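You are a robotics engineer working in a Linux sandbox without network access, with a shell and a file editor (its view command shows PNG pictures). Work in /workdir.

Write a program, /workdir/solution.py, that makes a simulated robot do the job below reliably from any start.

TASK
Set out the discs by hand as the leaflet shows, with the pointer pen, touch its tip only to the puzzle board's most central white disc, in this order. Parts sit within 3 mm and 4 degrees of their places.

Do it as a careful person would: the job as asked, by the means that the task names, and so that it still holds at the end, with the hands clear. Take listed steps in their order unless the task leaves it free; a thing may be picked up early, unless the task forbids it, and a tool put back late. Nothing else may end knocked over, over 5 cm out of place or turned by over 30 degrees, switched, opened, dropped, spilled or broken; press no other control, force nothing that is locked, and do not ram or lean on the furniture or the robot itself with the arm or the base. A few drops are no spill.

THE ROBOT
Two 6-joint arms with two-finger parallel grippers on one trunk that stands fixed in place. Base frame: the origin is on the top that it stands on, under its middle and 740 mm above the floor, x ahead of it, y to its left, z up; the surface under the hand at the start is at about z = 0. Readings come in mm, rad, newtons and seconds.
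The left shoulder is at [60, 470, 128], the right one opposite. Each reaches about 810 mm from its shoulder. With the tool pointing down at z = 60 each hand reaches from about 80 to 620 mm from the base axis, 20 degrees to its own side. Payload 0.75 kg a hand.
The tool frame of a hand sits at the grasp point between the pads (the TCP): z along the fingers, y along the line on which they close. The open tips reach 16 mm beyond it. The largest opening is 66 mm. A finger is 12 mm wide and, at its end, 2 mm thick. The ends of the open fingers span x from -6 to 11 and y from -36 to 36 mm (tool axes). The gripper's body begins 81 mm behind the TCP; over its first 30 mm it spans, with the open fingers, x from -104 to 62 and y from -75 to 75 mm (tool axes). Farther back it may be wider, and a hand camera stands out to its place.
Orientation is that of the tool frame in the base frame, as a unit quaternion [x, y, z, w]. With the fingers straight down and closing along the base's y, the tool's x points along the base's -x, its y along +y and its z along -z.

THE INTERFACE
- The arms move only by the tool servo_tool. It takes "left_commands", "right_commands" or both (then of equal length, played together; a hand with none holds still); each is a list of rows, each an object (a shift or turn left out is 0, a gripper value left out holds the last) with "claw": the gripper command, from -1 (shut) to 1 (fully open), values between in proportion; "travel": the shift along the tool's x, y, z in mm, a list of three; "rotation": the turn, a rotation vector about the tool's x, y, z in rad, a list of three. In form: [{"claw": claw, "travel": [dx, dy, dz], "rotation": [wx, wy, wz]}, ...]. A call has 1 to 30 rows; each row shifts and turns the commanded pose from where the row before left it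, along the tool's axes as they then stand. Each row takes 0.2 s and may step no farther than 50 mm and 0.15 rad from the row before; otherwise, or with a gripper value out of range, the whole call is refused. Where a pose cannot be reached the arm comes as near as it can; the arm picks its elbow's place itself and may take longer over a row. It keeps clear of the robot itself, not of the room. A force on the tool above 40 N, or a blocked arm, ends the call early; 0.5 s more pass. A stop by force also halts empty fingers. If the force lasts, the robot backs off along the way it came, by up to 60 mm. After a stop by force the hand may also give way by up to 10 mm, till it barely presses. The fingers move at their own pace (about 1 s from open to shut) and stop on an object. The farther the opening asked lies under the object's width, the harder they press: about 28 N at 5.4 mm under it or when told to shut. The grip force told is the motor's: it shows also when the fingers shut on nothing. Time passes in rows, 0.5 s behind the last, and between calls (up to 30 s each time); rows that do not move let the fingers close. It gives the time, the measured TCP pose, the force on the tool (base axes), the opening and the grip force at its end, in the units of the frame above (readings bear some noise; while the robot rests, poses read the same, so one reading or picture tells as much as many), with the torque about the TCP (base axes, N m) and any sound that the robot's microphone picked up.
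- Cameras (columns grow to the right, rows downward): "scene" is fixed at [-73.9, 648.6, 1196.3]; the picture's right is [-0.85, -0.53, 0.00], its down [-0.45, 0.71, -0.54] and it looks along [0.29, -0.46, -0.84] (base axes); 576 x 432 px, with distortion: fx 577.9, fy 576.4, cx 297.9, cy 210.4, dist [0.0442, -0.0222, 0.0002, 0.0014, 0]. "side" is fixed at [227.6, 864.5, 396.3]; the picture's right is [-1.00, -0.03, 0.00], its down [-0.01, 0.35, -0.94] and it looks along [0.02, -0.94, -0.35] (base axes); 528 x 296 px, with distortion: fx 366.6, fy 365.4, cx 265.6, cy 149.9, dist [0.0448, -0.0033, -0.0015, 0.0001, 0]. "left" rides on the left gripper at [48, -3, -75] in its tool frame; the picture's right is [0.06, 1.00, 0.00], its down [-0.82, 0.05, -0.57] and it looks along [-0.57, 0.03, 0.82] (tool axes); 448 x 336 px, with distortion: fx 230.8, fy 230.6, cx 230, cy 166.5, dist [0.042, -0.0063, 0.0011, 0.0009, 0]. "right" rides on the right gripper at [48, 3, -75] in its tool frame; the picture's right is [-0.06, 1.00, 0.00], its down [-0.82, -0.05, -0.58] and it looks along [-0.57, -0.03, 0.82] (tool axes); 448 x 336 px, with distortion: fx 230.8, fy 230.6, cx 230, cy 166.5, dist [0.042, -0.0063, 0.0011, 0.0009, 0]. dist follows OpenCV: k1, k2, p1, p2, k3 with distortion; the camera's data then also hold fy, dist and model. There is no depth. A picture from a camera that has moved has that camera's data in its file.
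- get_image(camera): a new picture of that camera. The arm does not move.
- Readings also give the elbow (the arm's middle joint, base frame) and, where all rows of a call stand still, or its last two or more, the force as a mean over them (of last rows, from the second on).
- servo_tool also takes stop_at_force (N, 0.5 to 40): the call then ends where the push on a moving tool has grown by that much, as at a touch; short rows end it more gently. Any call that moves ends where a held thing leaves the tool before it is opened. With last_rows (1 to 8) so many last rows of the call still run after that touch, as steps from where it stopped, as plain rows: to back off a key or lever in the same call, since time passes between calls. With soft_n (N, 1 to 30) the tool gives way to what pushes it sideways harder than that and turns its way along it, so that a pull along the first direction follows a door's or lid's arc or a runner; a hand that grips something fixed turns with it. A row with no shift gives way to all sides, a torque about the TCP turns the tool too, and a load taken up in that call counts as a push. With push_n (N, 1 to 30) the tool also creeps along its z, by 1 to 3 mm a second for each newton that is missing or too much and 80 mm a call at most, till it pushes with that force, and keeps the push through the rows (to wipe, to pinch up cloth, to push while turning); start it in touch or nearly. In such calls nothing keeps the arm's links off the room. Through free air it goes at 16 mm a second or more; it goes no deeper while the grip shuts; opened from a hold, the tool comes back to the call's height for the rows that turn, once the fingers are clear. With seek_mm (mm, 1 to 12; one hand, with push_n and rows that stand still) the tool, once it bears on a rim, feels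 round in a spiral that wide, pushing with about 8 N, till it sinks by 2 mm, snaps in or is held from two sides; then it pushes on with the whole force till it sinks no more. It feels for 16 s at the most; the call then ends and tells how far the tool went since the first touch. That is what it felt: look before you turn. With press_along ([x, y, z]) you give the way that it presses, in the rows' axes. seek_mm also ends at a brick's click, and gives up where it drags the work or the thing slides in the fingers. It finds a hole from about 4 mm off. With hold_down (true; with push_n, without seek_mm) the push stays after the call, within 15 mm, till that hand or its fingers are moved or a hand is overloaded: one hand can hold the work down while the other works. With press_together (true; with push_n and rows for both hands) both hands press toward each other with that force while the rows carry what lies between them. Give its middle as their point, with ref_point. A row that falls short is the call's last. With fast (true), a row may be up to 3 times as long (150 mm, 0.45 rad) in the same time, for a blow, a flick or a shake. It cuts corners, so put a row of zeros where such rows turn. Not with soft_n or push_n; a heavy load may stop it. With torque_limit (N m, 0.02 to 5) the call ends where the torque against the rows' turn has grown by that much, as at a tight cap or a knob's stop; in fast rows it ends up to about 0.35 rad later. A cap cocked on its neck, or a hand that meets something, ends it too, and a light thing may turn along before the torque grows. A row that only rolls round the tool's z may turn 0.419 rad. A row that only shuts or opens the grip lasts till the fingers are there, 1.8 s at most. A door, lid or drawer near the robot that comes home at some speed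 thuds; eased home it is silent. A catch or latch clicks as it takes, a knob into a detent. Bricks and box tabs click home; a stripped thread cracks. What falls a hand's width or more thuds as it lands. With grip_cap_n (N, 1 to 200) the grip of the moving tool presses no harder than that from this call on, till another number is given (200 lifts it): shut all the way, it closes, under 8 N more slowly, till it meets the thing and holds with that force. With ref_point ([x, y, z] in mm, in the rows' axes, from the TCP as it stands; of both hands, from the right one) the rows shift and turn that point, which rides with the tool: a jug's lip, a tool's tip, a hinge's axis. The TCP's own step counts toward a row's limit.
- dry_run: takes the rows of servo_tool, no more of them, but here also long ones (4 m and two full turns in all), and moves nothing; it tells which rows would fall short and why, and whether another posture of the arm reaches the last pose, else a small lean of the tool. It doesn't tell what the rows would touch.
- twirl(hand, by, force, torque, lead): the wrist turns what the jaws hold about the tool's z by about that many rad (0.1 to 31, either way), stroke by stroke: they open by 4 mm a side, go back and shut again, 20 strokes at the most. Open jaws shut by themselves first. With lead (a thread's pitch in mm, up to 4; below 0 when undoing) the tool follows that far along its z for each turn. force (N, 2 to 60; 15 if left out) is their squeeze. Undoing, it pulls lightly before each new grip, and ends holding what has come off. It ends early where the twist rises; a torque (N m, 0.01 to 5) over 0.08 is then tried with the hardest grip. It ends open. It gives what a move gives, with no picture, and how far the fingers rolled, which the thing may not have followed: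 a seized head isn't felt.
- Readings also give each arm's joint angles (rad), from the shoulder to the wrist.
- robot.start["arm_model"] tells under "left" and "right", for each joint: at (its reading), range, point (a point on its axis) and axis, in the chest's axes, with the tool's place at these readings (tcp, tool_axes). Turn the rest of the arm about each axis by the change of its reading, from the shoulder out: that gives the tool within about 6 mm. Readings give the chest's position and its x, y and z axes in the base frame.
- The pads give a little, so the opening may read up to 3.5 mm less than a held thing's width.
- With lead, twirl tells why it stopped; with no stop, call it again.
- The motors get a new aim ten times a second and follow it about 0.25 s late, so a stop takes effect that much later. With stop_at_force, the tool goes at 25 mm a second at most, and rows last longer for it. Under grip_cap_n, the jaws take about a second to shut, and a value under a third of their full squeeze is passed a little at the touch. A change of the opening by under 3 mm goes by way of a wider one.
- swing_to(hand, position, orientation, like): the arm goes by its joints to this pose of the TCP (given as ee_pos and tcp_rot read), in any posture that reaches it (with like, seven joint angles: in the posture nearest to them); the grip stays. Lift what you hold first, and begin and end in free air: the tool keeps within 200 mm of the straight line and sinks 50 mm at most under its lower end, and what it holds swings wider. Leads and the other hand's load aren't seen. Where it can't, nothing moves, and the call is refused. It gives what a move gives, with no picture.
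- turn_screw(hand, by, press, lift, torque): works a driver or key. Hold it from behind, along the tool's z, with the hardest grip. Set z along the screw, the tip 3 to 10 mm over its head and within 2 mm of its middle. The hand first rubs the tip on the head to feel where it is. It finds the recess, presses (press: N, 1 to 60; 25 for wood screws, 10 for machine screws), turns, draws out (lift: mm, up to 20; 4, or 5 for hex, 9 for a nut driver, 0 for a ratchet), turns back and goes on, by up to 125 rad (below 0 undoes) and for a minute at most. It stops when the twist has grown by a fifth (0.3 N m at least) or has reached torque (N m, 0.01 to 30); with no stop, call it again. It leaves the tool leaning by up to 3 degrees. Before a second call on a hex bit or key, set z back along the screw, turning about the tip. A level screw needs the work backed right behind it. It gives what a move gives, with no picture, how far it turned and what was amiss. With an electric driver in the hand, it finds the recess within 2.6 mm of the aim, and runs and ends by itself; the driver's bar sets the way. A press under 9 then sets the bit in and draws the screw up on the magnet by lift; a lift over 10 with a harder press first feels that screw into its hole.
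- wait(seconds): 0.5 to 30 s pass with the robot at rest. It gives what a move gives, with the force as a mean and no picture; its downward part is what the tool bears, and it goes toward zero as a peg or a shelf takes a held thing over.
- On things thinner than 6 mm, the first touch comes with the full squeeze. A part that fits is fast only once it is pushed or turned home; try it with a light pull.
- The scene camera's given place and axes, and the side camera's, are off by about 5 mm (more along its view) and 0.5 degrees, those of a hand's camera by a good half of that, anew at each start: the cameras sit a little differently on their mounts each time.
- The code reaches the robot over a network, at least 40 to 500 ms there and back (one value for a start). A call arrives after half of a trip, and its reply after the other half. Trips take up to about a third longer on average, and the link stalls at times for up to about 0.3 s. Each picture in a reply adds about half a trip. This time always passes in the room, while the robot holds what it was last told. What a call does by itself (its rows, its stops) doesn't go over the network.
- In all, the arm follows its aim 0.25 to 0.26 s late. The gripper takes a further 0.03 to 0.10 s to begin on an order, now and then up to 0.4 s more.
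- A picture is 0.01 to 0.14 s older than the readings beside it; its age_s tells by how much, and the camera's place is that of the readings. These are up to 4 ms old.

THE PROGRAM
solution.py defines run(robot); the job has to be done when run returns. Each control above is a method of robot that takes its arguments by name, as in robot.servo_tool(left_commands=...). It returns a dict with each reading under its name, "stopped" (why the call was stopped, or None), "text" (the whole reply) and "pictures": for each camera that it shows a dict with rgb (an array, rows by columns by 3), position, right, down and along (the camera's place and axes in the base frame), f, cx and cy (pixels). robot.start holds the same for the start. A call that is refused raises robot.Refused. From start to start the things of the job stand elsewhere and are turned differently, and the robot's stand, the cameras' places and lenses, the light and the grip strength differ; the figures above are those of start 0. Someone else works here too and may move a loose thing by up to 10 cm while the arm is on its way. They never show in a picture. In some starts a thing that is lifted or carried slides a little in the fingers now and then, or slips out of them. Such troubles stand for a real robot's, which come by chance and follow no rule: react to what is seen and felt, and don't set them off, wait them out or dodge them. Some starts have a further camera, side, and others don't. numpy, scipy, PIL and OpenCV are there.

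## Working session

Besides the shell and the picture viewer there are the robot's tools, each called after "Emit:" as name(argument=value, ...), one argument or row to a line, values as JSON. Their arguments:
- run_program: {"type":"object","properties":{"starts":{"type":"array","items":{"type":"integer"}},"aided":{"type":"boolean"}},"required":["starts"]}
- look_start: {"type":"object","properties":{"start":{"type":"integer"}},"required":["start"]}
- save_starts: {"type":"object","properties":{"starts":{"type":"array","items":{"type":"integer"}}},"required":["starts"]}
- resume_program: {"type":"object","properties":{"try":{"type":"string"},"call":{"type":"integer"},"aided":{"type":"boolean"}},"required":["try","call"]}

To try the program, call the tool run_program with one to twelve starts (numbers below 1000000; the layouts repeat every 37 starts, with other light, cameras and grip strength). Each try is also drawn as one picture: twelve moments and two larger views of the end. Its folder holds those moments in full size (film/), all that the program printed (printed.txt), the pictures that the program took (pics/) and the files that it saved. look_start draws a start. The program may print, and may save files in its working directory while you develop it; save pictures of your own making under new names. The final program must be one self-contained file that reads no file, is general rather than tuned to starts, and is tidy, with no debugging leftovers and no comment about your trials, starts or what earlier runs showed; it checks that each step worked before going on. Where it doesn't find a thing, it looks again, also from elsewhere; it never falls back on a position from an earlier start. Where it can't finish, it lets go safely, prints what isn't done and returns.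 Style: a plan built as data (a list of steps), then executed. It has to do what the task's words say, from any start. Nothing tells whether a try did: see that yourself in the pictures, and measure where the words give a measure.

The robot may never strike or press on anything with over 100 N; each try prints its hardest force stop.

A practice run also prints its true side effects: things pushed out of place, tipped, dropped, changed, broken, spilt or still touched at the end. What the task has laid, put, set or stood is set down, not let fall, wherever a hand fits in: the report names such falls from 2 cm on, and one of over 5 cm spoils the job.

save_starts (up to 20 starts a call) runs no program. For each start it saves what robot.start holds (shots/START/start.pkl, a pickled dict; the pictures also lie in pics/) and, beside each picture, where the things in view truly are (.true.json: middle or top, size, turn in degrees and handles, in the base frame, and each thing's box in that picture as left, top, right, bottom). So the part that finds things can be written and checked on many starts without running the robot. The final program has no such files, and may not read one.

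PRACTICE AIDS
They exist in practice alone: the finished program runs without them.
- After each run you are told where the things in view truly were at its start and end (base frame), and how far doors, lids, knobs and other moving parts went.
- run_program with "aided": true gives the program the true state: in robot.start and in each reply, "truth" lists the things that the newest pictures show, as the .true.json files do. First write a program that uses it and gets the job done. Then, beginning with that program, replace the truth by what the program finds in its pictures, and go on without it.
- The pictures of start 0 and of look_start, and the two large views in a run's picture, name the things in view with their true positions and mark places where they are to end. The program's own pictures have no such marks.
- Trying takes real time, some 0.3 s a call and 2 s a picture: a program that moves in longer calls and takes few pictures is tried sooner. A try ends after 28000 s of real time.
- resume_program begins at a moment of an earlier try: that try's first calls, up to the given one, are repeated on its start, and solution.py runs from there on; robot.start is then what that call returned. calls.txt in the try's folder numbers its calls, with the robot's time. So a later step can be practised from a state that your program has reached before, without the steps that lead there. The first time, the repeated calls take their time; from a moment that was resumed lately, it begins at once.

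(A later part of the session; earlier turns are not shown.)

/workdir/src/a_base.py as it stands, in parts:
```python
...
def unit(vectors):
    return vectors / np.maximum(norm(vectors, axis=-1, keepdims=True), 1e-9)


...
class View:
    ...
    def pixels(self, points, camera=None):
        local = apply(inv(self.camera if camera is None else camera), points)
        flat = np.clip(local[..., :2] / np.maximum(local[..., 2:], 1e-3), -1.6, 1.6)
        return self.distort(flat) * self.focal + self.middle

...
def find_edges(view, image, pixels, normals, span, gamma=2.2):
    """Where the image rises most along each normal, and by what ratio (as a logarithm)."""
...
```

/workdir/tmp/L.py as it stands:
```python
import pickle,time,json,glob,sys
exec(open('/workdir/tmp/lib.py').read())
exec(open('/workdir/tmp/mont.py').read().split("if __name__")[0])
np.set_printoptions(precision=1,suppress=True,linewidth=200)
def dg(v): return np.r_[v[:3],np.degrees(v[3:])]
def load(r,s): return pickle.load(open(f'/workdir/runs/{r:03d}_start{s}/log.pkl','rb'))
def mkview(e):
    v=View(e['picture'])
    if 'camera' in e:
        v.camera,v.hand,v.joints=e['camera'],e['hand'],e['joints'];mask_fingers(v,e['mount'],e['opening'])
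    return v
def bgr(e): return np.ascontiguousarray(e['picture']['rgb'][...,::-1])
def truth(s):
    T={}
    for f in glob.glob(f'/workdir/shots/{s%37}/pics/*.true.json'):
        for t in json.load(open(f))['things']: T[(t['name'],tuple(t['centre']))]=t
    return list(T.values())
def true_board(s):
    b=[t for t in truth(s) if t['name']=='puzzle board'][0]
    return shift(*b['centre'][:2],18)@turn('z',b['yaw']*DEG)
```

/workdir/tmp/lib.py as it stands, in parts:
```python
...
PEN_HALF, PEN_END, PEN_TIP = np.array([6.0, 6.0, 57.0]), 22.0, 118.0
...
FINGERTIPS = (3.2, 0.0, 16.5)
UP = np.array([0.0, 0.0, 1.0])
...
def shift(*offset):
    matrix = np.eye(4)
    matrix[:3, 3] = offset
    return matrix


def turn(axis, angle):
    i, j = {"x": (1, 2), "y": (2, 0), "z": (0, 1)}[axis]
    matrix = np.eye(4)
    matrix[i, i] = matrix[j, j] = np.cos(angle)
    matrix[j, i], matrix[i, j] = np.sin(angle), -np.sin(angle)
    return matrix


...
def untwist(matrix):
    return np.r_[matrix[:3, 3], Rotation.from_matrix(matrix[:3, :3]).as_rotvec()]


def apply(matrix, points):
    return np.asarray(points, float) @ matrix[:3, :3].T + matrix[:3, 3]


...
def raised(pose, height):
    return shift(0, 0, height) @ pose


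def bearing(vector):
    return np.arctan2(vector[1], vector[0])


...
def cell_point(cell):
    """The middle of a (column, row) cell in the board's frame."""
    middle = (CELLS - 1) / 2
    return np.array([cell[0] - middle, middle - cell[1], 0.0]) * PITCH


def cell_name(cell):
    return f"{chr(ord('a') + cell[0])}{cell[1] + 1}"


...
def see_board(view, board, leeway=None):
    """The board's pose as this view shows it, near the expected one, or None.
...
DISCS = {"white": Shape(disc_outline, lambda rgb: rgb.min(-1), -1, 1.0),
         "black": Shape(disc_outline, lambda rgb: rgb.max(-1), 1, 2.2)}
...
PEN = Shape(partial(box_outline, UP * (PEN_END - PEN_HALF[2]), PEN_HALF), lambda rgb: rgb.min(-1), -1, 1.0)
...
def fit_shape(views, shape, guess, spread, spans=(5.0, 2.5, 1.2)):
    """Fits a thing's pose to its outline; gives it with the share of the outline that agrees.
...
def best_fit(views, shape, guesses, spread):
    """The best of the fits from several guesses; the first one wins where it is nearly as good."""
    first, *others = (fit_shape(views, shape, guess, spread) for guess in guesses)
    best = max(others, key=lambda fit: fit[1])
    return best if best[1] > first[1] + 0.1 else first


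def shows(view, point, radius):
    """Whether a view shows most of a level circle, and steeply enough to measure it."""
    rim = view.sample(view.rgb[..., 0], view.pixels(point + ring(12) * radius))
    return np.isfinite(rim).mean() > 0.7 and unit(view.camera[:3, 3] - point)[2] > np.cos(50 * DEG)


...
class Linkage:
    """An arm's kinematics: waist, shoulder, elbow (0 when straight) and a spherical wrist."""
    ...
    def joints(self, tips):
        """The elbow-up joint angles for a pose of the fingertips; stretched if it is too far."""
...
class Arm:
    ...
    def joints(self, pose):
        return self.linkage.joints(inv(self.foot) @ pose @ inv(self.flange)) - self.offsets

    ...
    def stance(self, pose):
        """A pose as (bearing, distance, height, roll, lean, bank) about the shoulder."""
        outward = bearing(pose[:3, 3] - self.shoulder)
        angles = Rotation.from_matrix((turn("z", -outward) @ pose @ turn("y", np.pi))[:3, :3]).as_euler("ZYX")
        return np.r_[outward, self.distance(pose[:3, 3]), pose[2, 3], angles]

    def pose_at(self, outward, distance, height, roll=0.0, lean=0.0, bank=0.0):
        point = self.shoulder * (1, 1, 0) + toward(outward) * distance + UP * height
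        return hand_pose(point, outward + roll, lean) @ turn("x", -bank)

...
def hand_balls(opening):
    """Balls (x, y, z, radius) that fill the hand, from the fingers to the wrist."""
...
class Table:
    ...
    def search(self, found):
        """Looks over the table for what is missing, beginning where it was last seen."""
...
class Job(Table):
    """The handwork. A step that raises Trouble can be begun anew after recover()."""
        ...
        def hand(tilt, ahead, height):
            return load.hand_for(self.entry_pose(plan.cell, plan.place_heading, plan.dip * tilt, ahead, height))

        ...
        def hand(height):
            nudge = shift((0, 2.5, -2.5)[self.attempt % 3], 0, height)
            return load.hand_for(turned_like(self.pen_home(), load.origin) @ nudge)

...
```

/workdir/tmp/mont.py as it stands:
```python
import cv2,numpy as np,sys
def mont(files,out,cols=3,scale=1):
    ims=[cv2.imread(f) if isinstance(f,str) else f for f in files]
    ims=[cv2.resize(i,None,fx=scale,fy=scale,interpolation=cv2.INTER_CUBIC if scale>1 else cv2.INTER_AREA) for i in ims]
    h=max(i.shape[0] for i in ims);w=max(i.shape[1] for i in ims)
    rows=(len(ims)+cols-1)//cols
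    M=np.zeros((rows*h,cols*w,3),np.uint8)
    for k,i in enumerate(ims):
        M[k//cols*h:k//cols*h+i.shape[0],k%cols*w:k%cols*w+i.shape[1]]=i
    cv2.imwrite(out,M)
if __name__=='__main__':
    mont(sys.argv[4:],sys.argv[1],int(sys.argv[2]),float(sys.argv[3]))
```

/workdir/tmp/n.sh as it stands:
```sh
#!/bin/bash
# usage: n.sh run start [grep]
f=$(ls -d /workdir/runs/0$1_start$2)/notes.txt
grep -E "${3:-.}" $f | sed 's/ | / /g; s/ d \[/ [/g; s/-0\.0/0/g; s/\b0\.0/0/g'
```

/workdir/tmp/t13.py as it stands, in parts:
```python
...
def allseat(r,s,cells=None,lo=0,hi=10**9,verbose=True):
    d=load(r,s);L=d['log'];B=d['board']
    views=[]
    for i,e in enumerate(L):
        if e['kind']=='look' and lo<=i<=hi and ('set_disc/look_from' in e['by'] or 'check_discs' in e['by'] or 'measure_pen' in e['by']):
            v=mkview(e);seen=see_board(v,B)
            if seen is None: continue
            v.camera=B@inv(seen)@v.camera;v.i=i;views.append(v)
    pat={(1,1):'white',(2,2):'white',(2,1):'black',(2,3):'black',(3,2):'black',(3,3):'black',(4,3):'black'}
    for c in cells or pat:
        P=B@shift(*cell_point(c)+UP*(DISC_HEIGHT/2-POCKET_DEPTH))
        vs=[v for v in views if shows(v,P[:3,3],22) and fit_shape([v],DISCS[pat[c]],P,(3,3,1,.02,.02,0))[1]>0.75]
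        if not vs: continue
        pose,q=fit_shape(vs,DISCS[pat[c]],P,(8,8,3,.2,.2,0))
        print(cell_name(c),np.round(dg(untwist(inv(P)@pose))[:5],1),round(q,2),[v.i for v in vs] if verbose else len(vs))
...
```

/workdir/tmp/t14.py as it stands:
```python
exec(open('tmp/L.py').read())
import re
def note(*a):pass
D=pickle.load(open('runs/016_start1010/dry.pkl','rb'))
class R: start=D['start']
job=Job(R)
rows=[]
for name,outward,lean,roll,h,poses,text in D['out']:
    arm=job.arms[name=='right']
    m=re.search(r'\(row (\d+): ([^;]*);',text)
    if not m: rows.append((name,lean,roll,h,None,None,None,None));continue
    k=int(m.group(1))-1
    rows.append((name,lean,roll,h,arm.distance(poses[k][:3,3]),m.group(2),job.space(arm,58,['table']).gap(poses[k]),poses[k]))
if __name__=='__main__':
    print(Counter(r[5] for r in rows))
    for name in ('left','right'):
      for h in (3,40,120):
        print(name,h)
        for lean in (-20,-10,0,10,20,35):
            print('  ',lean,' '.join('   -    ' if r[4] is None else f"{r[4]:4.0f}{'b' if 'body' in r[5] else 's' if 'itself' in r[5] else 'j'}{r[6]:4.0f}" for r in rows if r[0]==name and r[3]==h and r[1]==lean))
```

```bash
cd /workdir && python3 tmp/t14.py | sed -n 23,36p; cat > tmp/t15.py <<'E'
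__name__='x'
exec(open('tmp/t14.py').read())
from scipy.optimize import differential_evolution
P=[];S=[]
for name,lean,roll,h,d,why,g,pose in rows:
    if d and d<249:
        arm=job.arms[name=='right'];st=arm.stance(pose);st[1]+=3
        P.append(shift(*-arm.shoulder*(1,1,0))@arm.pose_at(*st));S.append((name,lean,roll,h))
P=np.array(P)
def gaps(v):
    x0,x1,y,z0,z1,r,t=v
    g=np.array([(a,b,c) for a in np.linspace(x0,x1,5) for b in np.linspace(-y,y,5) for c in (z0,z1)])
    w=np.einsum('nij,kj->nki',P[:,:3,:3],g)+P[:,None,:3,3]
    a=norm(w[...,:2],axis=-1)-r;b=w[...,2]-t
    return (np.hypot(np.maximum(a,0),np.maximum(b,0))+np.minimum(np.maximum(a,b),0)).min(1)
f=differential_evolution(lambda v:np.mean(gaps(v)**2),[(-130,-20),(20,90),(40,100),(-110,-50),(-200,-110),(30,120),(60,200)],seed=1,maxiter=150)
print(f.x,np.sqrt(f.fun),np.percentile(gaps(f.x),[0,5,50,95,100]))
ds=sorted((round(min(norm(np.array(t['centre'][:2])-(60,y)) for y in (470,-470))),s) for s in range(37) for t in truth(s) if t['name']=='puzzle disc')
print(ds[:14])
E
python3 tmp/t15.py
```

```text
right 3
   -20  197b  18  185b  23  185b  20  167b  21  149b  22  120b-inf
   -10  173b  11  167b  17  173b  18  167b  16  161b  21  131b -31
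   0  126b -10  137b   7  167b  25  167b  14  173b  24  155b -28
   10  114b  -5  126b  12  155b  25  167b  16  179b  22  185b -17
   20  102b   2  114b   4  143b  17  167b  21  197b  25  244b  15
   35   96b   2  102b  -6  131b   8  161b  20  214b  23  250b   3
right 40
   -20  137b -20  149b  -5  167b   2  161b  16  143b  22  120b-inf
   -10  120b -20  137b  -0  161b   6  161b  10  149b  14  126b -18
   0  114b -20  126b  -1  155b  14  161b   8  155b   9  131b -31
   10  108b -11  120b   7  149b  24  155b   4  167b  15  149b -36
   20  108b   8  120b  21  137b  21  155b  10  179b  15  191b -25
   35  108b  25  114b  20  131b  23  155b  21  191b   7  250b   6
[ -32.6   20.    55.4  -54.  -163.6  107.7  158.5] 8.64782332917254 [-16.  -12.2  -0.4  17.2  44.5]
[(119, 33), (126, 1), (130, 11), (135, 5), (135, 26), (136, 15), (136, 18), (146, 9), (148, 35), (151, 16), (152, 21), (152, 21), (153, 10), (153, 32)]
```

```bash
cd /workdir && cat > tmp/t15.py <<'E'
__name__='x'
exec(open('tmp/t14.py').read())
from scipy.optimize import differential_evolution
P=[];S=[]
for name,lean,roll,h,d,why,g,pose in rows:
    if d and d<249 and roll<=135 and h<100:
        arm=job.arms[name=='right'];st=arm.stance(pose);st[1]+=3
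        P.append(shift(*-arm.shoulder*(1,1,0))@arm.pose_at(*st));S.append((lean,roll,h,name=='left'))
P=np.array(P);S=np.array(S)
B=hand_balls(58);w=np.einsum('nij,kj->nki',P[:,:3,:3],B[:,:3])+P[:,None,:3,3];R=norm(w[...,:2],axis=-1)
def gaps(v):
    return np.min([(np.hypot(np.maximum(R-r,0),np.maximum(w[...,2]-t,0))-B[:,3]).min(1) for r,t in np.reshape(v,(-1,2))],0)
def cost(v):
    g=gaps(v)-4;return np.mean(g**2*np.where(g>0,6,1)*np.where((S[:,1]<=30)&(S[:,0]>=10),4,1))
for n in (1,2,3):
    f=differential_evolution(cost,[(40,130),(0,180)]*n,seed=1,maxiter=100)
    print(f.x,np.sqrt(f.fun),np.percentile(gaps(f.x),[0,5,50,95,100]))
    g=gaps(f.x)
    if n==2:
      for lean in (-20,-10,0,10,20,35): print(lean,*[np.round(g[(S[:,0]==lean)&(S[:,2]==h)&(S[:,3]==1)]) for h in (3,40)])
E
python3 tmp/t15.py
```

```text
[108.   91.8] 12.217805125241313 [-16.2  -9.3  -0.2  12.5  18.1]
[130.    2.4 107.   90.1] 10.626728271054246 [-15.1  -8.5   0.6  12.   16.3]
-20 [-6. -6.  2.  3.  2.] [ 5.  1.  6.  1. 14.]
-10 [-15.  -8.   6.   3.  12.] [ 7.  2.  2. -0. 12.]
0 [-10. -10.   8.   2.   9.] [ 5. -1.  2. -0. 16.]
10 [-3. -3.  7.  3. -4.] [ 2.  1.  2. -0. 13.]
20 [-3. -1. -1. -0. -1.] [3. 0. 2. 1. 8.]
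35 [-6. -7. -1. -1.  2.] [ 4.  1.  4. -3. -2.]
[130.    2.4 107.   90.1  66.   62.5] 10.626728570611006 [-15.1  -8.5   0.6  12.   16.3]
```

```bash
cd /workdir && tmp/n.sh 15 1011 '^(b2|d3|d4)' | cut -c1-330; tmp/n.sh 15 1004 '^(c3)' | cut -c1-330;  tmp/n.sh 15 1005 '^(c3)' | cut -c1-330; tmp/n.sh 15 1022 '^(b2)' | cut -c1-330; grep -c "seat \[-\?0.0 -\?0.0 -\?0.0 -\?0.0 -\?0.0" runs/015*/notes.txt
```

```text
b2 left 0.80 [-10.0 0 0] -1 596 see [0.1 0.4 0.5] 1.00 [0.6 -0.7 0.7] [-0.4 0.1 0.2] grip 38.20 board [-0.2 0 0 0 0.1 0] held [-0.7 0 1.5 0 -0.5] 1.00 [-1.2 -0.7 -0.8] [0.5 1.0 -0.8] [7.3 3.2] [5.5 4.4] [5.0 9.1] search 7 
b2 left 1.52 [10.0 0 -165.0] 1 596 see [0.2 0 0.4] 0.77 [0.2 -1.1 3.1] [-0.1 -0.1 0] grip 38.20 board [0.2 -0.3 0.1 -0.1 -0.1 0] held [0.1 0 1.8 0 -0.1] 1.06 [-0.3 -0.4 0.1] level [1.5 1.5 -2.9] seat [0.7 -1.3 2.5 -3.5 -2.6] 
b2 left 3.13 [20.0 150.0 -135.0] 1 596 see [0.6 1.6 -0.5] 1.00 [1.1 -1.1 3.2] [-2.3 2.2 -0.9] [-0.4 -0.3 1.4] grip 38.40 board [-0.2 -0.1 0 0 0 0] held [0.2 -0.1 -0.7 0 1.9] 1.03 [-1.2 -1.1 -1.1] [1.2 0.4 -0.1] [0 -1.2 1.2] level [2.0 1.4 -3.0] seat [1.1 -1.1 2.4 -2.5 -4.1] 
b2 left 3.13 [20.0 150.0 135.0] 1 596 see [0.5 2.0 -0.4] 1.00 [2.3 -2.1 5.4] [-1.8 1.4 -0.2] [-0.8 0.4 0] grip 38.20 board [-0.4 0.3 0.1 -0.1 0.1 0.1] held [0.2 0 -0.6 0 -0.1] 1.06 [-1.2 -0.2 -0.6] [0.2 0.5 0] level [0.9 1.3 -3.3] seat [-1.0 0.9 2.5 4.5 0.7] 
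b2 right 3.21 [20.0 -165.0 -150.0] 1 603 see [-0.5 -0.5 -0.9] 1.00 [1.2 -0.3 2.9] [-0.2 2.2 2.4] [-1.0 0.6 2.0] grip 38.40 board [1.1 0.4 -0.6 0.2 -0.1 0] held [1.6 -0.1 -0.9 -0.2 -0.5] 1.00 [-2.9 -0.2 0.4] [-0.5 -1.0 -0.5] [0.1 -0.7 0.7] level [1.5 -0.7 -3.2] seat [0.5 -0.4 0.2 1.2 -0.6] block [-1.1 -0.7] 0.82 
d3 right 1.99 [10.0 120.0 0] -1 485 see [0.4 0.5 0.2] 0.58 search 3 block [0 0.1] 0.82 
d3 right 2.13 [10.0 120.0 0] -1 485 see [0.1 0.9 0.2] 0.52 search 3 block [0.1 -0.1] 0.89 
d3 right 2.04 [10.0 120.0 0] -1 485 see [0.2 0.9 0.2] 0.62 [0.7 -0.3 2.2] [0.2 0 -0.4] grip 38.20 board [0.1 -0.1 -0.3 0 0 0.1] held [1.1 -0.1 0.3 0.1 -1.5] 0.97 [0 0 0.2] level [-0.3 0 -4.8] seat [1.2 0.5 1.2 1.7 0] 
d4 left 4.28 [20.0 0 -165.0] 1 630 see [0.3 0.3 0.3] 0.73 [1.6 -2.9 2.3] [-0.1 0.8 -0.3] [-0.1 -0.6 -0.5] grip 38.40 board [-0.2 -0.2 -0.1 -0.1 0 0] held [0.2 0.2 -0.2 0.2 18.2] 0.76 [0.4 -2.1 7.8] [-0.6 -0.2 7.6] level [9.6 -2.0 -1.4] seat [-9.6 -3.6 3.3 -4.2 8.8] 
d4 right 0.66 [0 60.0 -15.0] -1 452 see [0.2 -0.4 1.0] 0.75 [0.3 0.8 1.9] [-0.2 0.2 0] grip 38.40 board [0.2 0 0.1 0.1 0 0] held [0.6 0 0.1 0.1 -10.9] 0.94 [-1.1 -0.1 -0.5] [-0.1 0.1 -0.2] level [-0.5 1.2 -3.4] seat [-0.3 -0.8 0 -0.6 1.4] block [0.4 1.6] 0.74 
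c3 right 2.87 [20.0 0 165.0] 1 636 see [0.1 -0.1 0.3] 0.96 [-0.6 -1.2 -0.5] [-0.1 0 -0.7] grip 38.40 board [1.0 0.1 0.1 0 -0.1 0] held [0.8 -0.1 1.1 0 -1.4] 1.00 [-0.5 -0.3 0.2] level [1.0 -1.7 -2.6] seat [0.2 -1.5 2.4 -2.6 0.6] 
c3 left 0.39 [-10.0 0 0] -1 554 see [0.2 0.6 -1.2] 1.00 [-0.3 -1.0 2.4] [0.4 -0.5 2.9] grip 38.40 board [-0.9 -0.2 0.2 -0.1 0.1 0] held [0.5 0.1 -0.2 0.2 0.3] 1.00 [-0.9 0.5 -0.9] [0.1 -0.1 0.2] level [-1.5 1.0 -3.0] seat [-0.9 0.5 0.3 0.6 -0.7] 
c3 right 3.20 [20.0 0 -165.0] 1 643 see [-0.4 0.4 0.4] 1.00 [-1.0 0.7 0.7] [-0.3 0.4 0] grip 38.30 board [0.9 -0.6 0.5 -0.1 -0.2 0] held [-0.9 -0.1 1.3 -0.1 -3.1] 1.00 [15.2 3.3] [11.4 3.9] [7.2 2.8] [6.7 14.0] search 6 block [-0.3 0.1] 0.74 
c3 right 3.26 [20.0 0 165.0] 1 642 see [0 0.6 0.5] 1.00 [1.7 1.1 1.9] [-0.2 0 0.7] grip 38.30 board [-0.4 0.1 -0.1 0 0 0] held [-1.0 -0.1 1.6 0 -3.3] 0.97 [-1.1 -1.8 1.8] [0.3 0.3 1.3] level [-1.2 0.6 0.5] seat [0.9 -0.3 1.9 0.4 -3.0] 
b2 left 03 [0 0 0] -1 505 see [0 0.2 0.3] 1.00 [0.2 -0.6 1.3] [0.7 0.1 0.3] grip 38.50 board [-0.7 -0.1 -0.3 0.1 0.1 0] held [-1.2 0 -3.6 -0.3 1.5] 1.00 [0.8 -1.1 0.7] [1.0 0.7 -0.6] [0.9 0.5 0.8] level [1.0 -1.0 -0.7] seat [1.6 0.6 2.6 1.3 -8.0] 
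b2 left 0.47 [0 -30.0 30.0] -1 505 see [0.1 0.4 1.0] 1.00 [1.0 -2.4 5.0] [0 0.4 -1.0] grip 38.20 board [-0.6 -0.6 -0.3 0 0 0] held [-1.3 0.1 -0.3 -0.2 -5.1] 1.00 [0.8 -2.5 3.8] [0.4 -0.1 -0.5] level [-1.4 -0.3 -2.4] seat [-0.1 -0.9 0.4 0.7 -1.3] block [-1.9 -1.6] 0.94 
runs/015_start1004/notes.txt:0
runs/015_start1005/notes.txt:0
runs/015_start1010/notes.txt:0
runs/015_start1011/notes.txt:1
runs/015_start1014/notes.txt:0
runs/015_start1020/notes.txt:1
runs/015_start1022/notes.txt:0
runs/015_start1030/notes.txt:1
```

```bash
cd /workdir && cat > tmp/t16.py <<'E'
exec(open('tmp/L.py').read())
import re,os
def trace(r,only=None):
  for f in sorted(glob.glob(f'runs/{r:03d}_start*')):
    s=int(f.split('start')[1]);d=load(r,s);L=d['log']
    lines=[l for l in open(f+'/notes.txt') if 'level' in l]
    idx=[i for i,e in enumerate(L) if e['kind']=='move' and e['by'].endswith('set_disc/place') and L[i-1]['by'].endswith('descend')]
    for i,l in zip(idx,lines):
        name=L[i]['arm'];sh=apply(d['arms'][name]['foot'],np.array([60,470 if name=='left' else -470,128.]))
        R=turn('z',bearing(L[i]['goal'][:3,3]-sh))[:3,:3]
        E=np.array([(e['pose']-e['goal'])[:3,3]@R for e in L[i-1:i+4]])
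        F=np.array([np.array(e['reply'][name+'_ft_force'])@R for e in L[i-1:i+4]])
        cfg=re.search(r'\[(.*?)\] (-?1) (\d+)',l);a=[round(float(x)) for x in cfg.group(1).split()]
        seat=re.search(r'seat \[(.*?)\]',l);seat=np.array(seat.group(1).split(),float) if seat else np.full(5,np.nan)
        off=(d['board'][:3,:3]@np.r_[seat[:2],0])@R
        if only and not only(a,seat):continue
        print(s,name[0],a[0],a[2],cfg.group(2),cfg.group(3),'lat',E[:,1],'z',E[1:4,2],'Fz',np.round(F[1:4,2]).astype(int),'seat',off[:2],seat[2])
if __name__=='__main__':
    trace(int(sys.argv[1]),lambda a,s:abs(a[2])>100 or s[2]>1.5 or a[0]<0 or len(sys.argv)>2)
E
python3 tmp/t16.py 15 | sed 's/  */ /g; s/\[ /[/g; s/ \]/]/g'
```

```text
1004 r 20 165 1 636 lat [-0.3 0.2 -0.7 1.3 2.3] z [3.3 3.2 2.5] Fz [3 2 2] seat [-1. 1.1] 2.4
1004 l -10 0 -1 554 lat [-0. 0.2 0.3 1. 0.9] z [2.5 2.7 2.1] Fz [6 2 1] seat [-0.3 1.] 0.3
1004 l -10 0 -1 591 lat [-0.3 -0.4 -1. -0.2 -0.5] z [2.1 2.1 1.5] Fz [5 2 0] seat [-1.1 0.] 0.0
1004 r -10 0 -1 592 lat [0.5 0.2 0.1 0.6 -2.] z [3.8 3.9 3.1] Fz [7 3 0] seat [-1.3 0.2] 0.1
1004 l -10 0 -1 562 lat [-0. -0.1 0. -0.7 -0.9] z [1.7 1.6 1.3] Fz [4 0 1] seat [-1. -0.3] 0.0
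1005 r 20 165 1 642 lat [0.1 0.5 -1.7 -1.4 -1.9] z [6.1 6.7 5.5] Fz [6 2 3] seat [-0.9 -0.2] 1.9
1005 l -10 0 1 520 lat [0.3 0.6 0.6 0.8 0.7] z [2.6 2.7 1.8] Fz [2 2 2] seat [0.8 0.2] 0.1
1005 r -10 -15 -1 568 lat [-0.2 0.5 -1.1 -0.5 -1.4] z [1.5 1.4 1.] Fz [6 2 -2] seat [-0.9 0.4] 0.0
1010 r 20 -150 1 613 lat [-0.1 0.2 2.6 -0.7 -1.5] z [2.7 3. 3.] Fz [3 1 2] seat [0. -0.8] 0.2
1010 l -10 0 -1 568 lat [0.2 0.5 0.3 0.2 -1.7] z [2.2 2.4 1.1] Fz [3 2 0] seat [-1.2 0.] 0.1
1010 r -10 0 -1 568 lat [-0.4 0.1 0.8 1.1 -0.] z [1.4 1.4 1.6] Fz [4 1 0] seat [-1.4 0.3] 0.1
1011 l 10 -165 1 596 lat [0.5 0.3 1.8 -1.3 -1.9] z [2.6 2.8 2.1] Fz [5 2 1] seat [-0.3 -1.4] 2.5
1011 l 20 -135 1 596 lat [0.8 0.9 3.8 -1. -1.9] z [2.8 2.6 2.] Fz [4 1 0] seat [0.2 -1.5] 2.4
1011 l 20 135 1 596 lat [-0.5 -1.5 -4.9 -1.7 -0.5] z [2.5 2.4 1.7] Fz [4 2 1] seat [-0.2 1.3] 2.5
1011 r 20 -150 1 603 lat [0.5 -0.3 3. 0.8 0.1] z [2.7 2.6 1.8] Fz [6 2 0] seat [-0.6 0.] 0.2
1011 l 20 -165 1 639 lat [0. -0.4 1.5 -1.3 -0.8] z [1.4 1.3 1.] Fz [4 1 0] seat [-1. -0.4] 0.3
1011 l -10 15 -1 582 lat [-0.2 0.2 2.2 0. 0.1] z [2.3 2.4 3.] Fz [6 1 0] seat [-0.5 0.6] 0.1
1011 l 20 -165 1 630 lat [0.6 0.3 2.1 -0. -0.8] z [3.1 2.7 3.6] Fz [11 3 4] seat [-10.2 0.9] 3.3
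1014 r -10 0 -1 566 lat [0.2 0.4 0.5 0.1 -4.7] z [2.3 2.7 3.5] Fz [8 2 3] seat [-0.7 -1.2] 0.3
1020 l -20 0 1 463 lat [-0.3 -0.6 0.1 -0.4 0.1] z [3.1 3.1 2.2] Fz [7 6 3] seat [1.1 0.1] 0.3
1020 l -10 0 1 502 lat [0.2 0.1 0.3 -0.2 -3.1] z [1.9 2.1 1.3] Fz [6 4 4] seat [1. 0.1] 0.1
1020 r 20 -165 1 638 lat [-0.4 -0.6 0.8 0.4 5.1] z [2.6 2.8 2.9] Fz [4 2 3] seat [0. 0.] 0.0
1020 l 0 15 1 470 lat [0.4 0.3 -1.1 -0.6 2.] z [2.3 2.5 2.1] Fz [7 3 3] seat [0.9 -0.5] 1.6
1020 r -10 0 -1 565 lat [0.2 -0.4 -0.4 -1.2 -0.7] z [1.5 1.7 1.5] Fz [4 1 -1] seat [-0.8 -0.6] 0.3
1022 l 0 0 -1 505 lat [-1. -1.3 -0.8 -1. -0.3] z [3.4 3.3 4.3] Fz [5 1 5] seat [1.6 -0.6] 2.6
1022 r 20 165 1 617 lat [0. -0.6 -1.1 1.4 3.1] z [3.1 3.3 2.6] Fz [5 0 1] seat [-0.7 0.9] 1.9
1022 l 0 105 1 548 lat [-0.3 -0.7 -7.2 -2.6 -2.1] z [1.7 1.7 1.] Fz [4 2 2] seat [0.3 -0.8] 0.5
1022 l -10 0 -1 565 lat [0.1 -0.3 0. -0.3 -0.3] z [1.7 1.7 1.6] Fz [4 2 0] seat [-1.1 -0.2] 0.1
1030 l 28 165 1 656 lat [-0.4 1.1 1.1 1.9 7.1] z [2.7 2.6 3.7] Fz [4 -1 1] seat [0. 0.] 0.0
1030 l -10 0 -1 610 lat [0.5 0.4 -0.1 0.7 4.9] z [1.9 2. 1.2] Fz [7 2 1] seat [-0.3 1.2] 0.0
1030 l -10 15 -1 583 lat [0.6 0.1 1. -0.3 1.1] z [2.9 2.8 2.1] Fz [1 0 0] seat [-1. -0.4] -0.0
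1030 l -10 15 -1 560 lat [-0.7 0.9 2.5 0.9 3.9] z [2.9 2.9 2.3] Fz [4 1 0] seat [-0.5 1.] -0.0
```

```bash
cd /workdir && python3 - <<'E' | sed 's/  */ /g; s/\[ /[/g; s/ \]/]/g'
exec(open('tmp/L.py').read())
for s in (1005,1011):
    d=load(15,s);L=d['log']
    i=[i for i,e in enumerate(L) if 'recover' in e.get('by','')][0]
    j=max(k for k in range(i) if L[k]['kind']=='look')
    for e in L[j-1:i]:
        if e['kind']!='move':continue
        name=e['arm'];sh=np.array([60,470 if name=='left' else -470,128.]);R=turn('z',bearing(e['goal'][:3,3]-sh))[:3,:3]
        lk=Linkage(d['start']['arm_model'][name],d['start']['chest position'])
        rd=shift(*e['reply'][name+'_ee_pos']);rd[:3,:3]=Rotation.from_quat(e['reply'][name+'_tcp_rot']).as_matrix();rd=rd@shift(*FINGERTIPS)
        print(s,round(e['goal'][2,3]),'err',(e['pose']-e['goal'])[:3,3]@R,'trim',e['trim']@R,'Fz',e['reply'][name+'_ft_force'][2],'jl',np.round(1000*(lk.joints(rd)-lk.joints(e['command']))).astype(int)[:5])
# distribution of z error in free-air descents
Z=[]
for f in glob.glob('runs/01[345]_start*/log.pkl'):
    L=pickle.load(open(f,'rb'))['log']
    for k,e in enumerate(L):
        if e['kind']=='move' and e['by'].endswith('descend') and 'return_pen' not in e['by']:
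            z=(e['pose']-e['goal'])[2,3]
            if z>3: Z.append((round(z,1),e['reply'][e['arm']+'_ft_force'][2]))
print(sorted(map(lambda t:(float(t[0]),t[1]),Z))[-14:])
E
```

```text
1005 59 err [-1.3 -2.7 -8.2] trim [0. 0. 0.] Fz 0.6 jl [-6 6 2 -7 12]
1005 49 err [-2. 0.2 -14.9] trim [0. 0. 0.] Fz -1.1 jl [7 34 -14 -20 10]
1005 41 err [-2.6 0.5 -5.] trim [1.6 -0.1 12.] Fz 0.6 jl [6 14 -7 -17 12]
1005 35 err [1. -0.3 5.1] trim [3.7 -0.6 15.] Fz 2.0 jl [4 3 -3 -7 5]
1011 58 err [-4. 1.8 -7.6] trim [0. 0. 0.] Fz -0.9 jl [2 -3 19 13 0]
1011 48 err [-1. 1.6 -5.4] trim [0. 0. 0.] Fz 1.6 jl [0 -2 12 16 0]
1011 40 err [-1.9 1.5 -2.8] trim [0.8 -1.3 4.3] Fz 1.6 jl [3 -1 -1 15 4]
1011 34 err [0.2 1.6 -0.8] trim [2.3 -2.5 6.5] Fz 1.7 jl [6 4 -11 14 13]
1011 29 err [0.2 1.4 0.8] trim [2.2 -3.8 7.2] Fz 1.7 jl [8 2 -10 13 11]
1011 48 err [-0.9 -0.9 -7.] trim [2.1 -5. 6.6] Fz -2.9 jl [4 32 7 22 5]
1011 40 err [-1.1 -1.2 -2.2] trim [2.1 -5. 6.6] Fz 1.9 jl [3 5 -9 21 14]
1011 34 err [-0.3 -2.9 0.1] trim [2.9 -4. 8.4] Fz 1.6 jl [-7 2 -6 19 11]
1011 29 err [0.5 -1. 0.8] trim [3.2 -1.7 8.3] Fz 1.9 jl [-10 3 -9 28 13]
1011 48 err [-0.2 0. -7.8] trim [2.8 -0.9 7.6] Fz -3.6 jl [-8 36 4 24 7]
1011 40 err [-0.2 -0.1 -3.4] trim [2.8 -0.9 7.6] Fz 2.1 jl [-8 9 -8 21 11]
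1011 34 err [-1.9 0.7 -2.8] trim [3. -0.8 10.3] Fz 0.6 jl [-7 6 3 22 5]
1011 29 err [1.7 0.8 5.7] trim [4.5 -1.4 12.5] Fz 0.7 jl [-1 2 7 17 14]
[(3.1, 0.8), (3.1, 1.3), (3.1, 1.9), (3.7, 0.2), (3.7, 0.7), (5.1, 2.0), (5.7, 0.7), (10.2, 1.7)]
```

```bash
cd /workdir && cat > tmp/t17.py <<'E'
exec(open('tmp/L.py').read())
import re,os
PAT={(1,1):'white',(2,2):'white',(2,1):'black',(2,3):'black',(3,2):'black',(3,3):'black',(4,3):'black'}
def pairs(r):
  for f in sorted(glob.glob(f'runs/{r:03d}_start*')):
    s=int(f.split('start')[1]);d=load(r,s);L=d['log']
    lines=[l for l in open(f+'/notes.txt') if 'level' in l]
    looks=[e for e in L if e['kind']=='look' and e['by']=='set_disc/look_from']
    for k,l in enumerate(lines):
        cell=('abcdef'.index(l[0]),int(l[1])-1);vs=[]
        for e in looks[2*k:2*k+2]:
            v=mkview(e);B=e['board'];seen=see_board(v,B)
            if seen is not None: v.camera=B@inv(seen)@v.camera
            v.ok=seen is not None;vs.append(v)
        yield s,cell,B@shift(*cell_point(cell)+UP*1.5),vs
if __name__=='__main__':
    D=list(pairs(15));pickle.dump([(s,c,P,[v.__dict__ for v in vs]) for s,c,P,vs in D],open('tmp/pairs15.pkl','wb'))
    Z=[]
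    for s,cell,P,vs in D:
        g=raised(P,2.5);sh=DISCS[PAT[cell]]
        a,q=fit_shape(vs,sh,g,(8,8,3,.2,.2,0),(8,4,2,1.2));b,q2=fit_shape(vs,sh,g,(8,8,3,0,0,0),(8,4,2,1.2))
        A=dg(untwist(inv(P)@a))[:5];Bq=untwist(inv(P)@b)[:3]
        if A[2]>.55 or Bq[2]>.55 or norm(A[3:])>2: print(s,cell_name(cell),A,round(q,2),Bq[2].round(1),round(q2,2),[int(v.ok) for v in vs],[int(shows(v,P[:3,3],22)) for v in vs])
        else: Z.append(Bq[2])
    print(len(Z),np.percentile(Z,[0,50,100]))
E
python3 tmp/t17.py
```

```text
1004 c3 [ 0.7 -0.9  0.4  0.2 -3.3] 0.94 0.1 0.92 [1, 1] [1, 0]
1004 e4 [ 0.6 -0.4  0.2  0.8  1.9] 0.99 0.0 0.97 [1, 1] [1, 1]
1011 c2 [-0.7 -0.7 -0.1  2.  -0.6] 0.94 0.1 0.97 [1, 1] [0, 1]
1011 d4 [-9.6 -3.6  3.2 -4.7  5.1] 0.92 3.7 0.8 [1, 1] [0, 0]
1014 b2 [-0.6 -0.6  0.6  0.5 -1.6] 1.0 0.6 1.01 [1, 1] [1, 1]
1014 c2 [-0.7 -0.1  0.2 -2.4 -0.1] 0.92 0.3 0.94 [1, 1] [1, 1]
1014 e4 [ 0.5 -0.3  0.2  0.3  3.2] 0.9 0.2 0.9 [1, 1] [0, 1]
1020 c4 [-0.6 -0.5  0.1  1.9 -1.5] 0.89 -0.1 0.89 [1, 1] [1, 0]
1022 b2 [ 1.6  0.6  2.6  0.8 -8. ] 0.95 2.1 0.77 [1, 1] [1, 1]
1022 c3 [ 0.4 -0.8  0.4 -0.1 -2.3] 0.95 0.0 0.95 [1, 1] [1, 0]
1022 c2 [ 0.5 -0.4 -0.   0.6 -2.6] 0.9 -0.3 0.9 [1, 1] [1, 0]
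1022 d4 [ 0.4 -0.5  0.1  0.7  1.9] 0.94 0.1 0.94 [1, 1] [1, 1]
1030 c3 [-3.6 -0.5  2.2  0.4  6.9] 0.97 2.2 0.77 [1, 1] [0, 0]
49 [-0.1  0.1  0.4]
```

```bash
cd /workdir && sed -n 18,45p src/a_base.py && cat > tmp/t18.py <<'E'
exec(open('tmp/L.py').read())
def overlay(v,shape,pose,box,k=3):
    x0,y0,x1,y1=box
    im=cv2.resize(np.ascontiguousarray(v.rgb[y0:y1,x0:x1,::-1]).astype(np.uint8),None,fx=k,fy=k,interpolation=cv2.INTER_CUBIC)
    points,tangents=shape.outline(apply(inv(pose),v.camera[:3,3]))
    px=v.pixels(apply(pose,points));al=unit(v.pixels(apply(pose,points+tangents))-px);n=np.c_[-al[:,1],al[:,0]]
    f,r=find_edges(v,shape.channel(v.rgb),px,shape.outward*n,3,shape.gamma)
    for p,q,rr,nn in zip(px,f,r,n):
        c=(0,255,0) if rr>.1 and abs((p-q)@nn)<1 else (0,0,255) if rr>.1 else (255,0,0)
        cv2.circle(im,tuple(((p-(x0,y0)+.5)*k).astype(int).tolist()),2,c,-1)
    return im
if __name__=='__main__':
  ims=[]
  for s in (1004,1005,1011,1014,1022,1030):
    d=load(15,s);e=[e for e in d['log'] if e['kind']=='look' and 'measure_pen' in e['by']][0];v=mkview(e)
    for down in (0,8)[:1+(s==1030)]:
        g=v.hand@inv(Job.PEN_GRIP)
        pose,q=fit_shape([v],PEN,g@shift(0,0,-down),(1.5,.5,.5,.02,.07,.01))
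        print(s,dg(untwist(inv(g)@pose)),round(q,2));ims.append(overlay(v,PEN,pose,(205,40,265,200)))
  mont(ims,'tmp/a.png',7)
E
python3 tmp/t18.py
```

```text
from scipy.spatial.transform import Rotation

# The board's frame lies in the middle of its top, with the red stripe toward -y.
CELLS, PITCH = 6, 54.0
FIELD_HALF, BOARD_HALF, BOARD_TOP, POCKET_DEPTH = CELLS * PITCH / 2, 180.0, 18.0, 5.0
ALL_CELLS = list(itertools.product(range(CELLS), repeat=2))
DISC_RADIUS, DISC_HEIGHT = 20.0, 13.0
BLOCK_HALF, BLOCK_TOP, HOLE_FLOOR = np.array([30.0, 30.0, 29.0]), 58.0, 6.0
# The pen's frame lies where its square body is gripped; its upper end and its tip are so far from there.
PEN_HALF, PEN_END, PEN_TIP = np.array([6.0, 6.0, 57.0]), 22.0, 118.0

FULL_OPENING = 66.0
FINGERTIPS = (3.2, 0.0, 16.5)
UP = np.array([0.0, 0.0, 1.0])
DEG = np.pi / 180


class Trouble(Exception):
    """A step did not work."""


# ---------------------------------------------------------------- geometry

def shift(*offset):
    matrix = np.eye(4)
    matrix[:3, 3] = offset
    return matrix

1004 [-0.6  0.1 -0.   0.4 -2.7 -0. ] 0.54
1005 [ 1.   0.   0.1 -0.8  0.3 -0. ] 0.58
1011 [ 1.4  0.3  0.2  1.2 -0.6 -0.1] 0.54
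1014 [ 1.3  0.2  0.2  1.   0.1 -0. ] 0.58
1022 [-0.3  0.2  0.   0.5 -1.7 -0. ] 0.58
1030 [2.  0.1 0.2 0.9 0.1 0.1] 0.67
1030 [-2.1  0.2 -8.2  0.9 -3.8  0.1] 0.81
```

View /workdir/tmp/a.png

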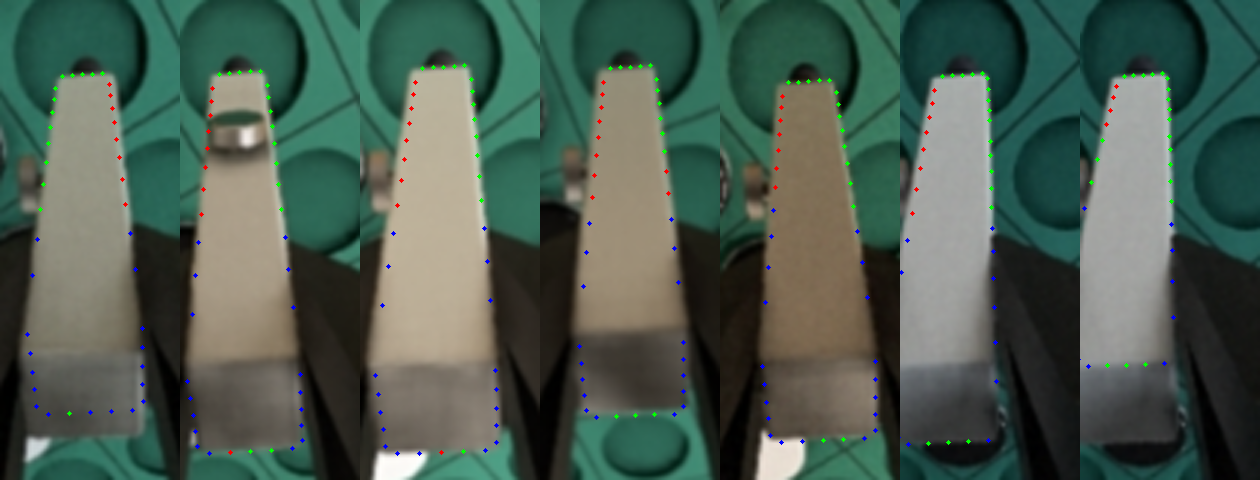

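```bash
cd /workdir && python3 - <<'E'
exec(open('tmp/L.py').read())
V=[];W=[]
for s in (1004,1005,1010,1011,1014,1020,1022,1030):
    d=load(15,s);V.append(mkview([e for e in d['log'] if e['kind']=='look' and 'measure_pen' in e['by']][0]))
for hx,hy in ((6,6),(6.5,6.5),(7,7),(6,7),(7.5,7.5)):
    H=np.array([hx,hy,57.]);S=PEN._replace(outline=partial(box_outline,UP*(PEN_END-57),H))
    out=[]
    for v in V:
        g=v.hand@inv(Job.PEN_GRIP)
        pose,q=best_fit([v],S,[g@shift(x,0,0)@turn('y',t) for t in (0,-.05,.05) for x in (0,2,-2)],(1.5,.5,.5,.02,.07,.01))
        points,tangents=S.outline(apply(inv(pose),v.camera[:3,3]))
        px=v.pixels(apply(pose,points));al=unit(v.pixels(apply(pose,points+tangents))-px);n=np.c_[-al[:,1],al[:,0]]
        f,r=find_edges(v,S.channel(v.rgb),px,S.outward*n,3,S.gamma)
        m=(r>.1)&(np.abs(tangents[:,2])>.5)
        out.append((q,np.mean(((f-px)*n).sum(1)[m])))
    print(hx,hy,np.round(np.array(out).T,2).tolist())
E
```

```text
6 6 [[0.54, 0.73, 0.62, 0.54, 0.58, 0.62, 0.58, 0.67], [0.93, 0.35, 1.43, 1.39, 1.52, 1.37, 1.27, 1.2]]
6.5 6.5 [[1.0, 0.88, 0.77, 0.96, 0.85, 0.92, 0.92, 0.96], [0.4, -0.2, 0.51, 0.37, 0.54, 0.42, 0.35, 0.14]]
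7 7 [[0.96, 0.67, 0.88, 0.88, 0.92, 0.85, 0.81, 0.69], [-0.55, -1.05, -0.09, -0.52, -0.29, -0.48, -0.32, -0.7]]
6 7 [[0.96, 0.69, 0.77, 0.92, 0.96, 0.92, 0.88, 0.92], [-0.33, -0.94, -0.25, -0.31, -0.19, -0.28, -0.41, -0.57]]
7.5 7.5 [[0.58, 0.62, 0.5, 0.54, 0.65, 0.54, 0.61, 0.59], [-1.51, -0.5, -0.94, -1.36, -0.82, -1.13, -0.8, -1.15]]
```

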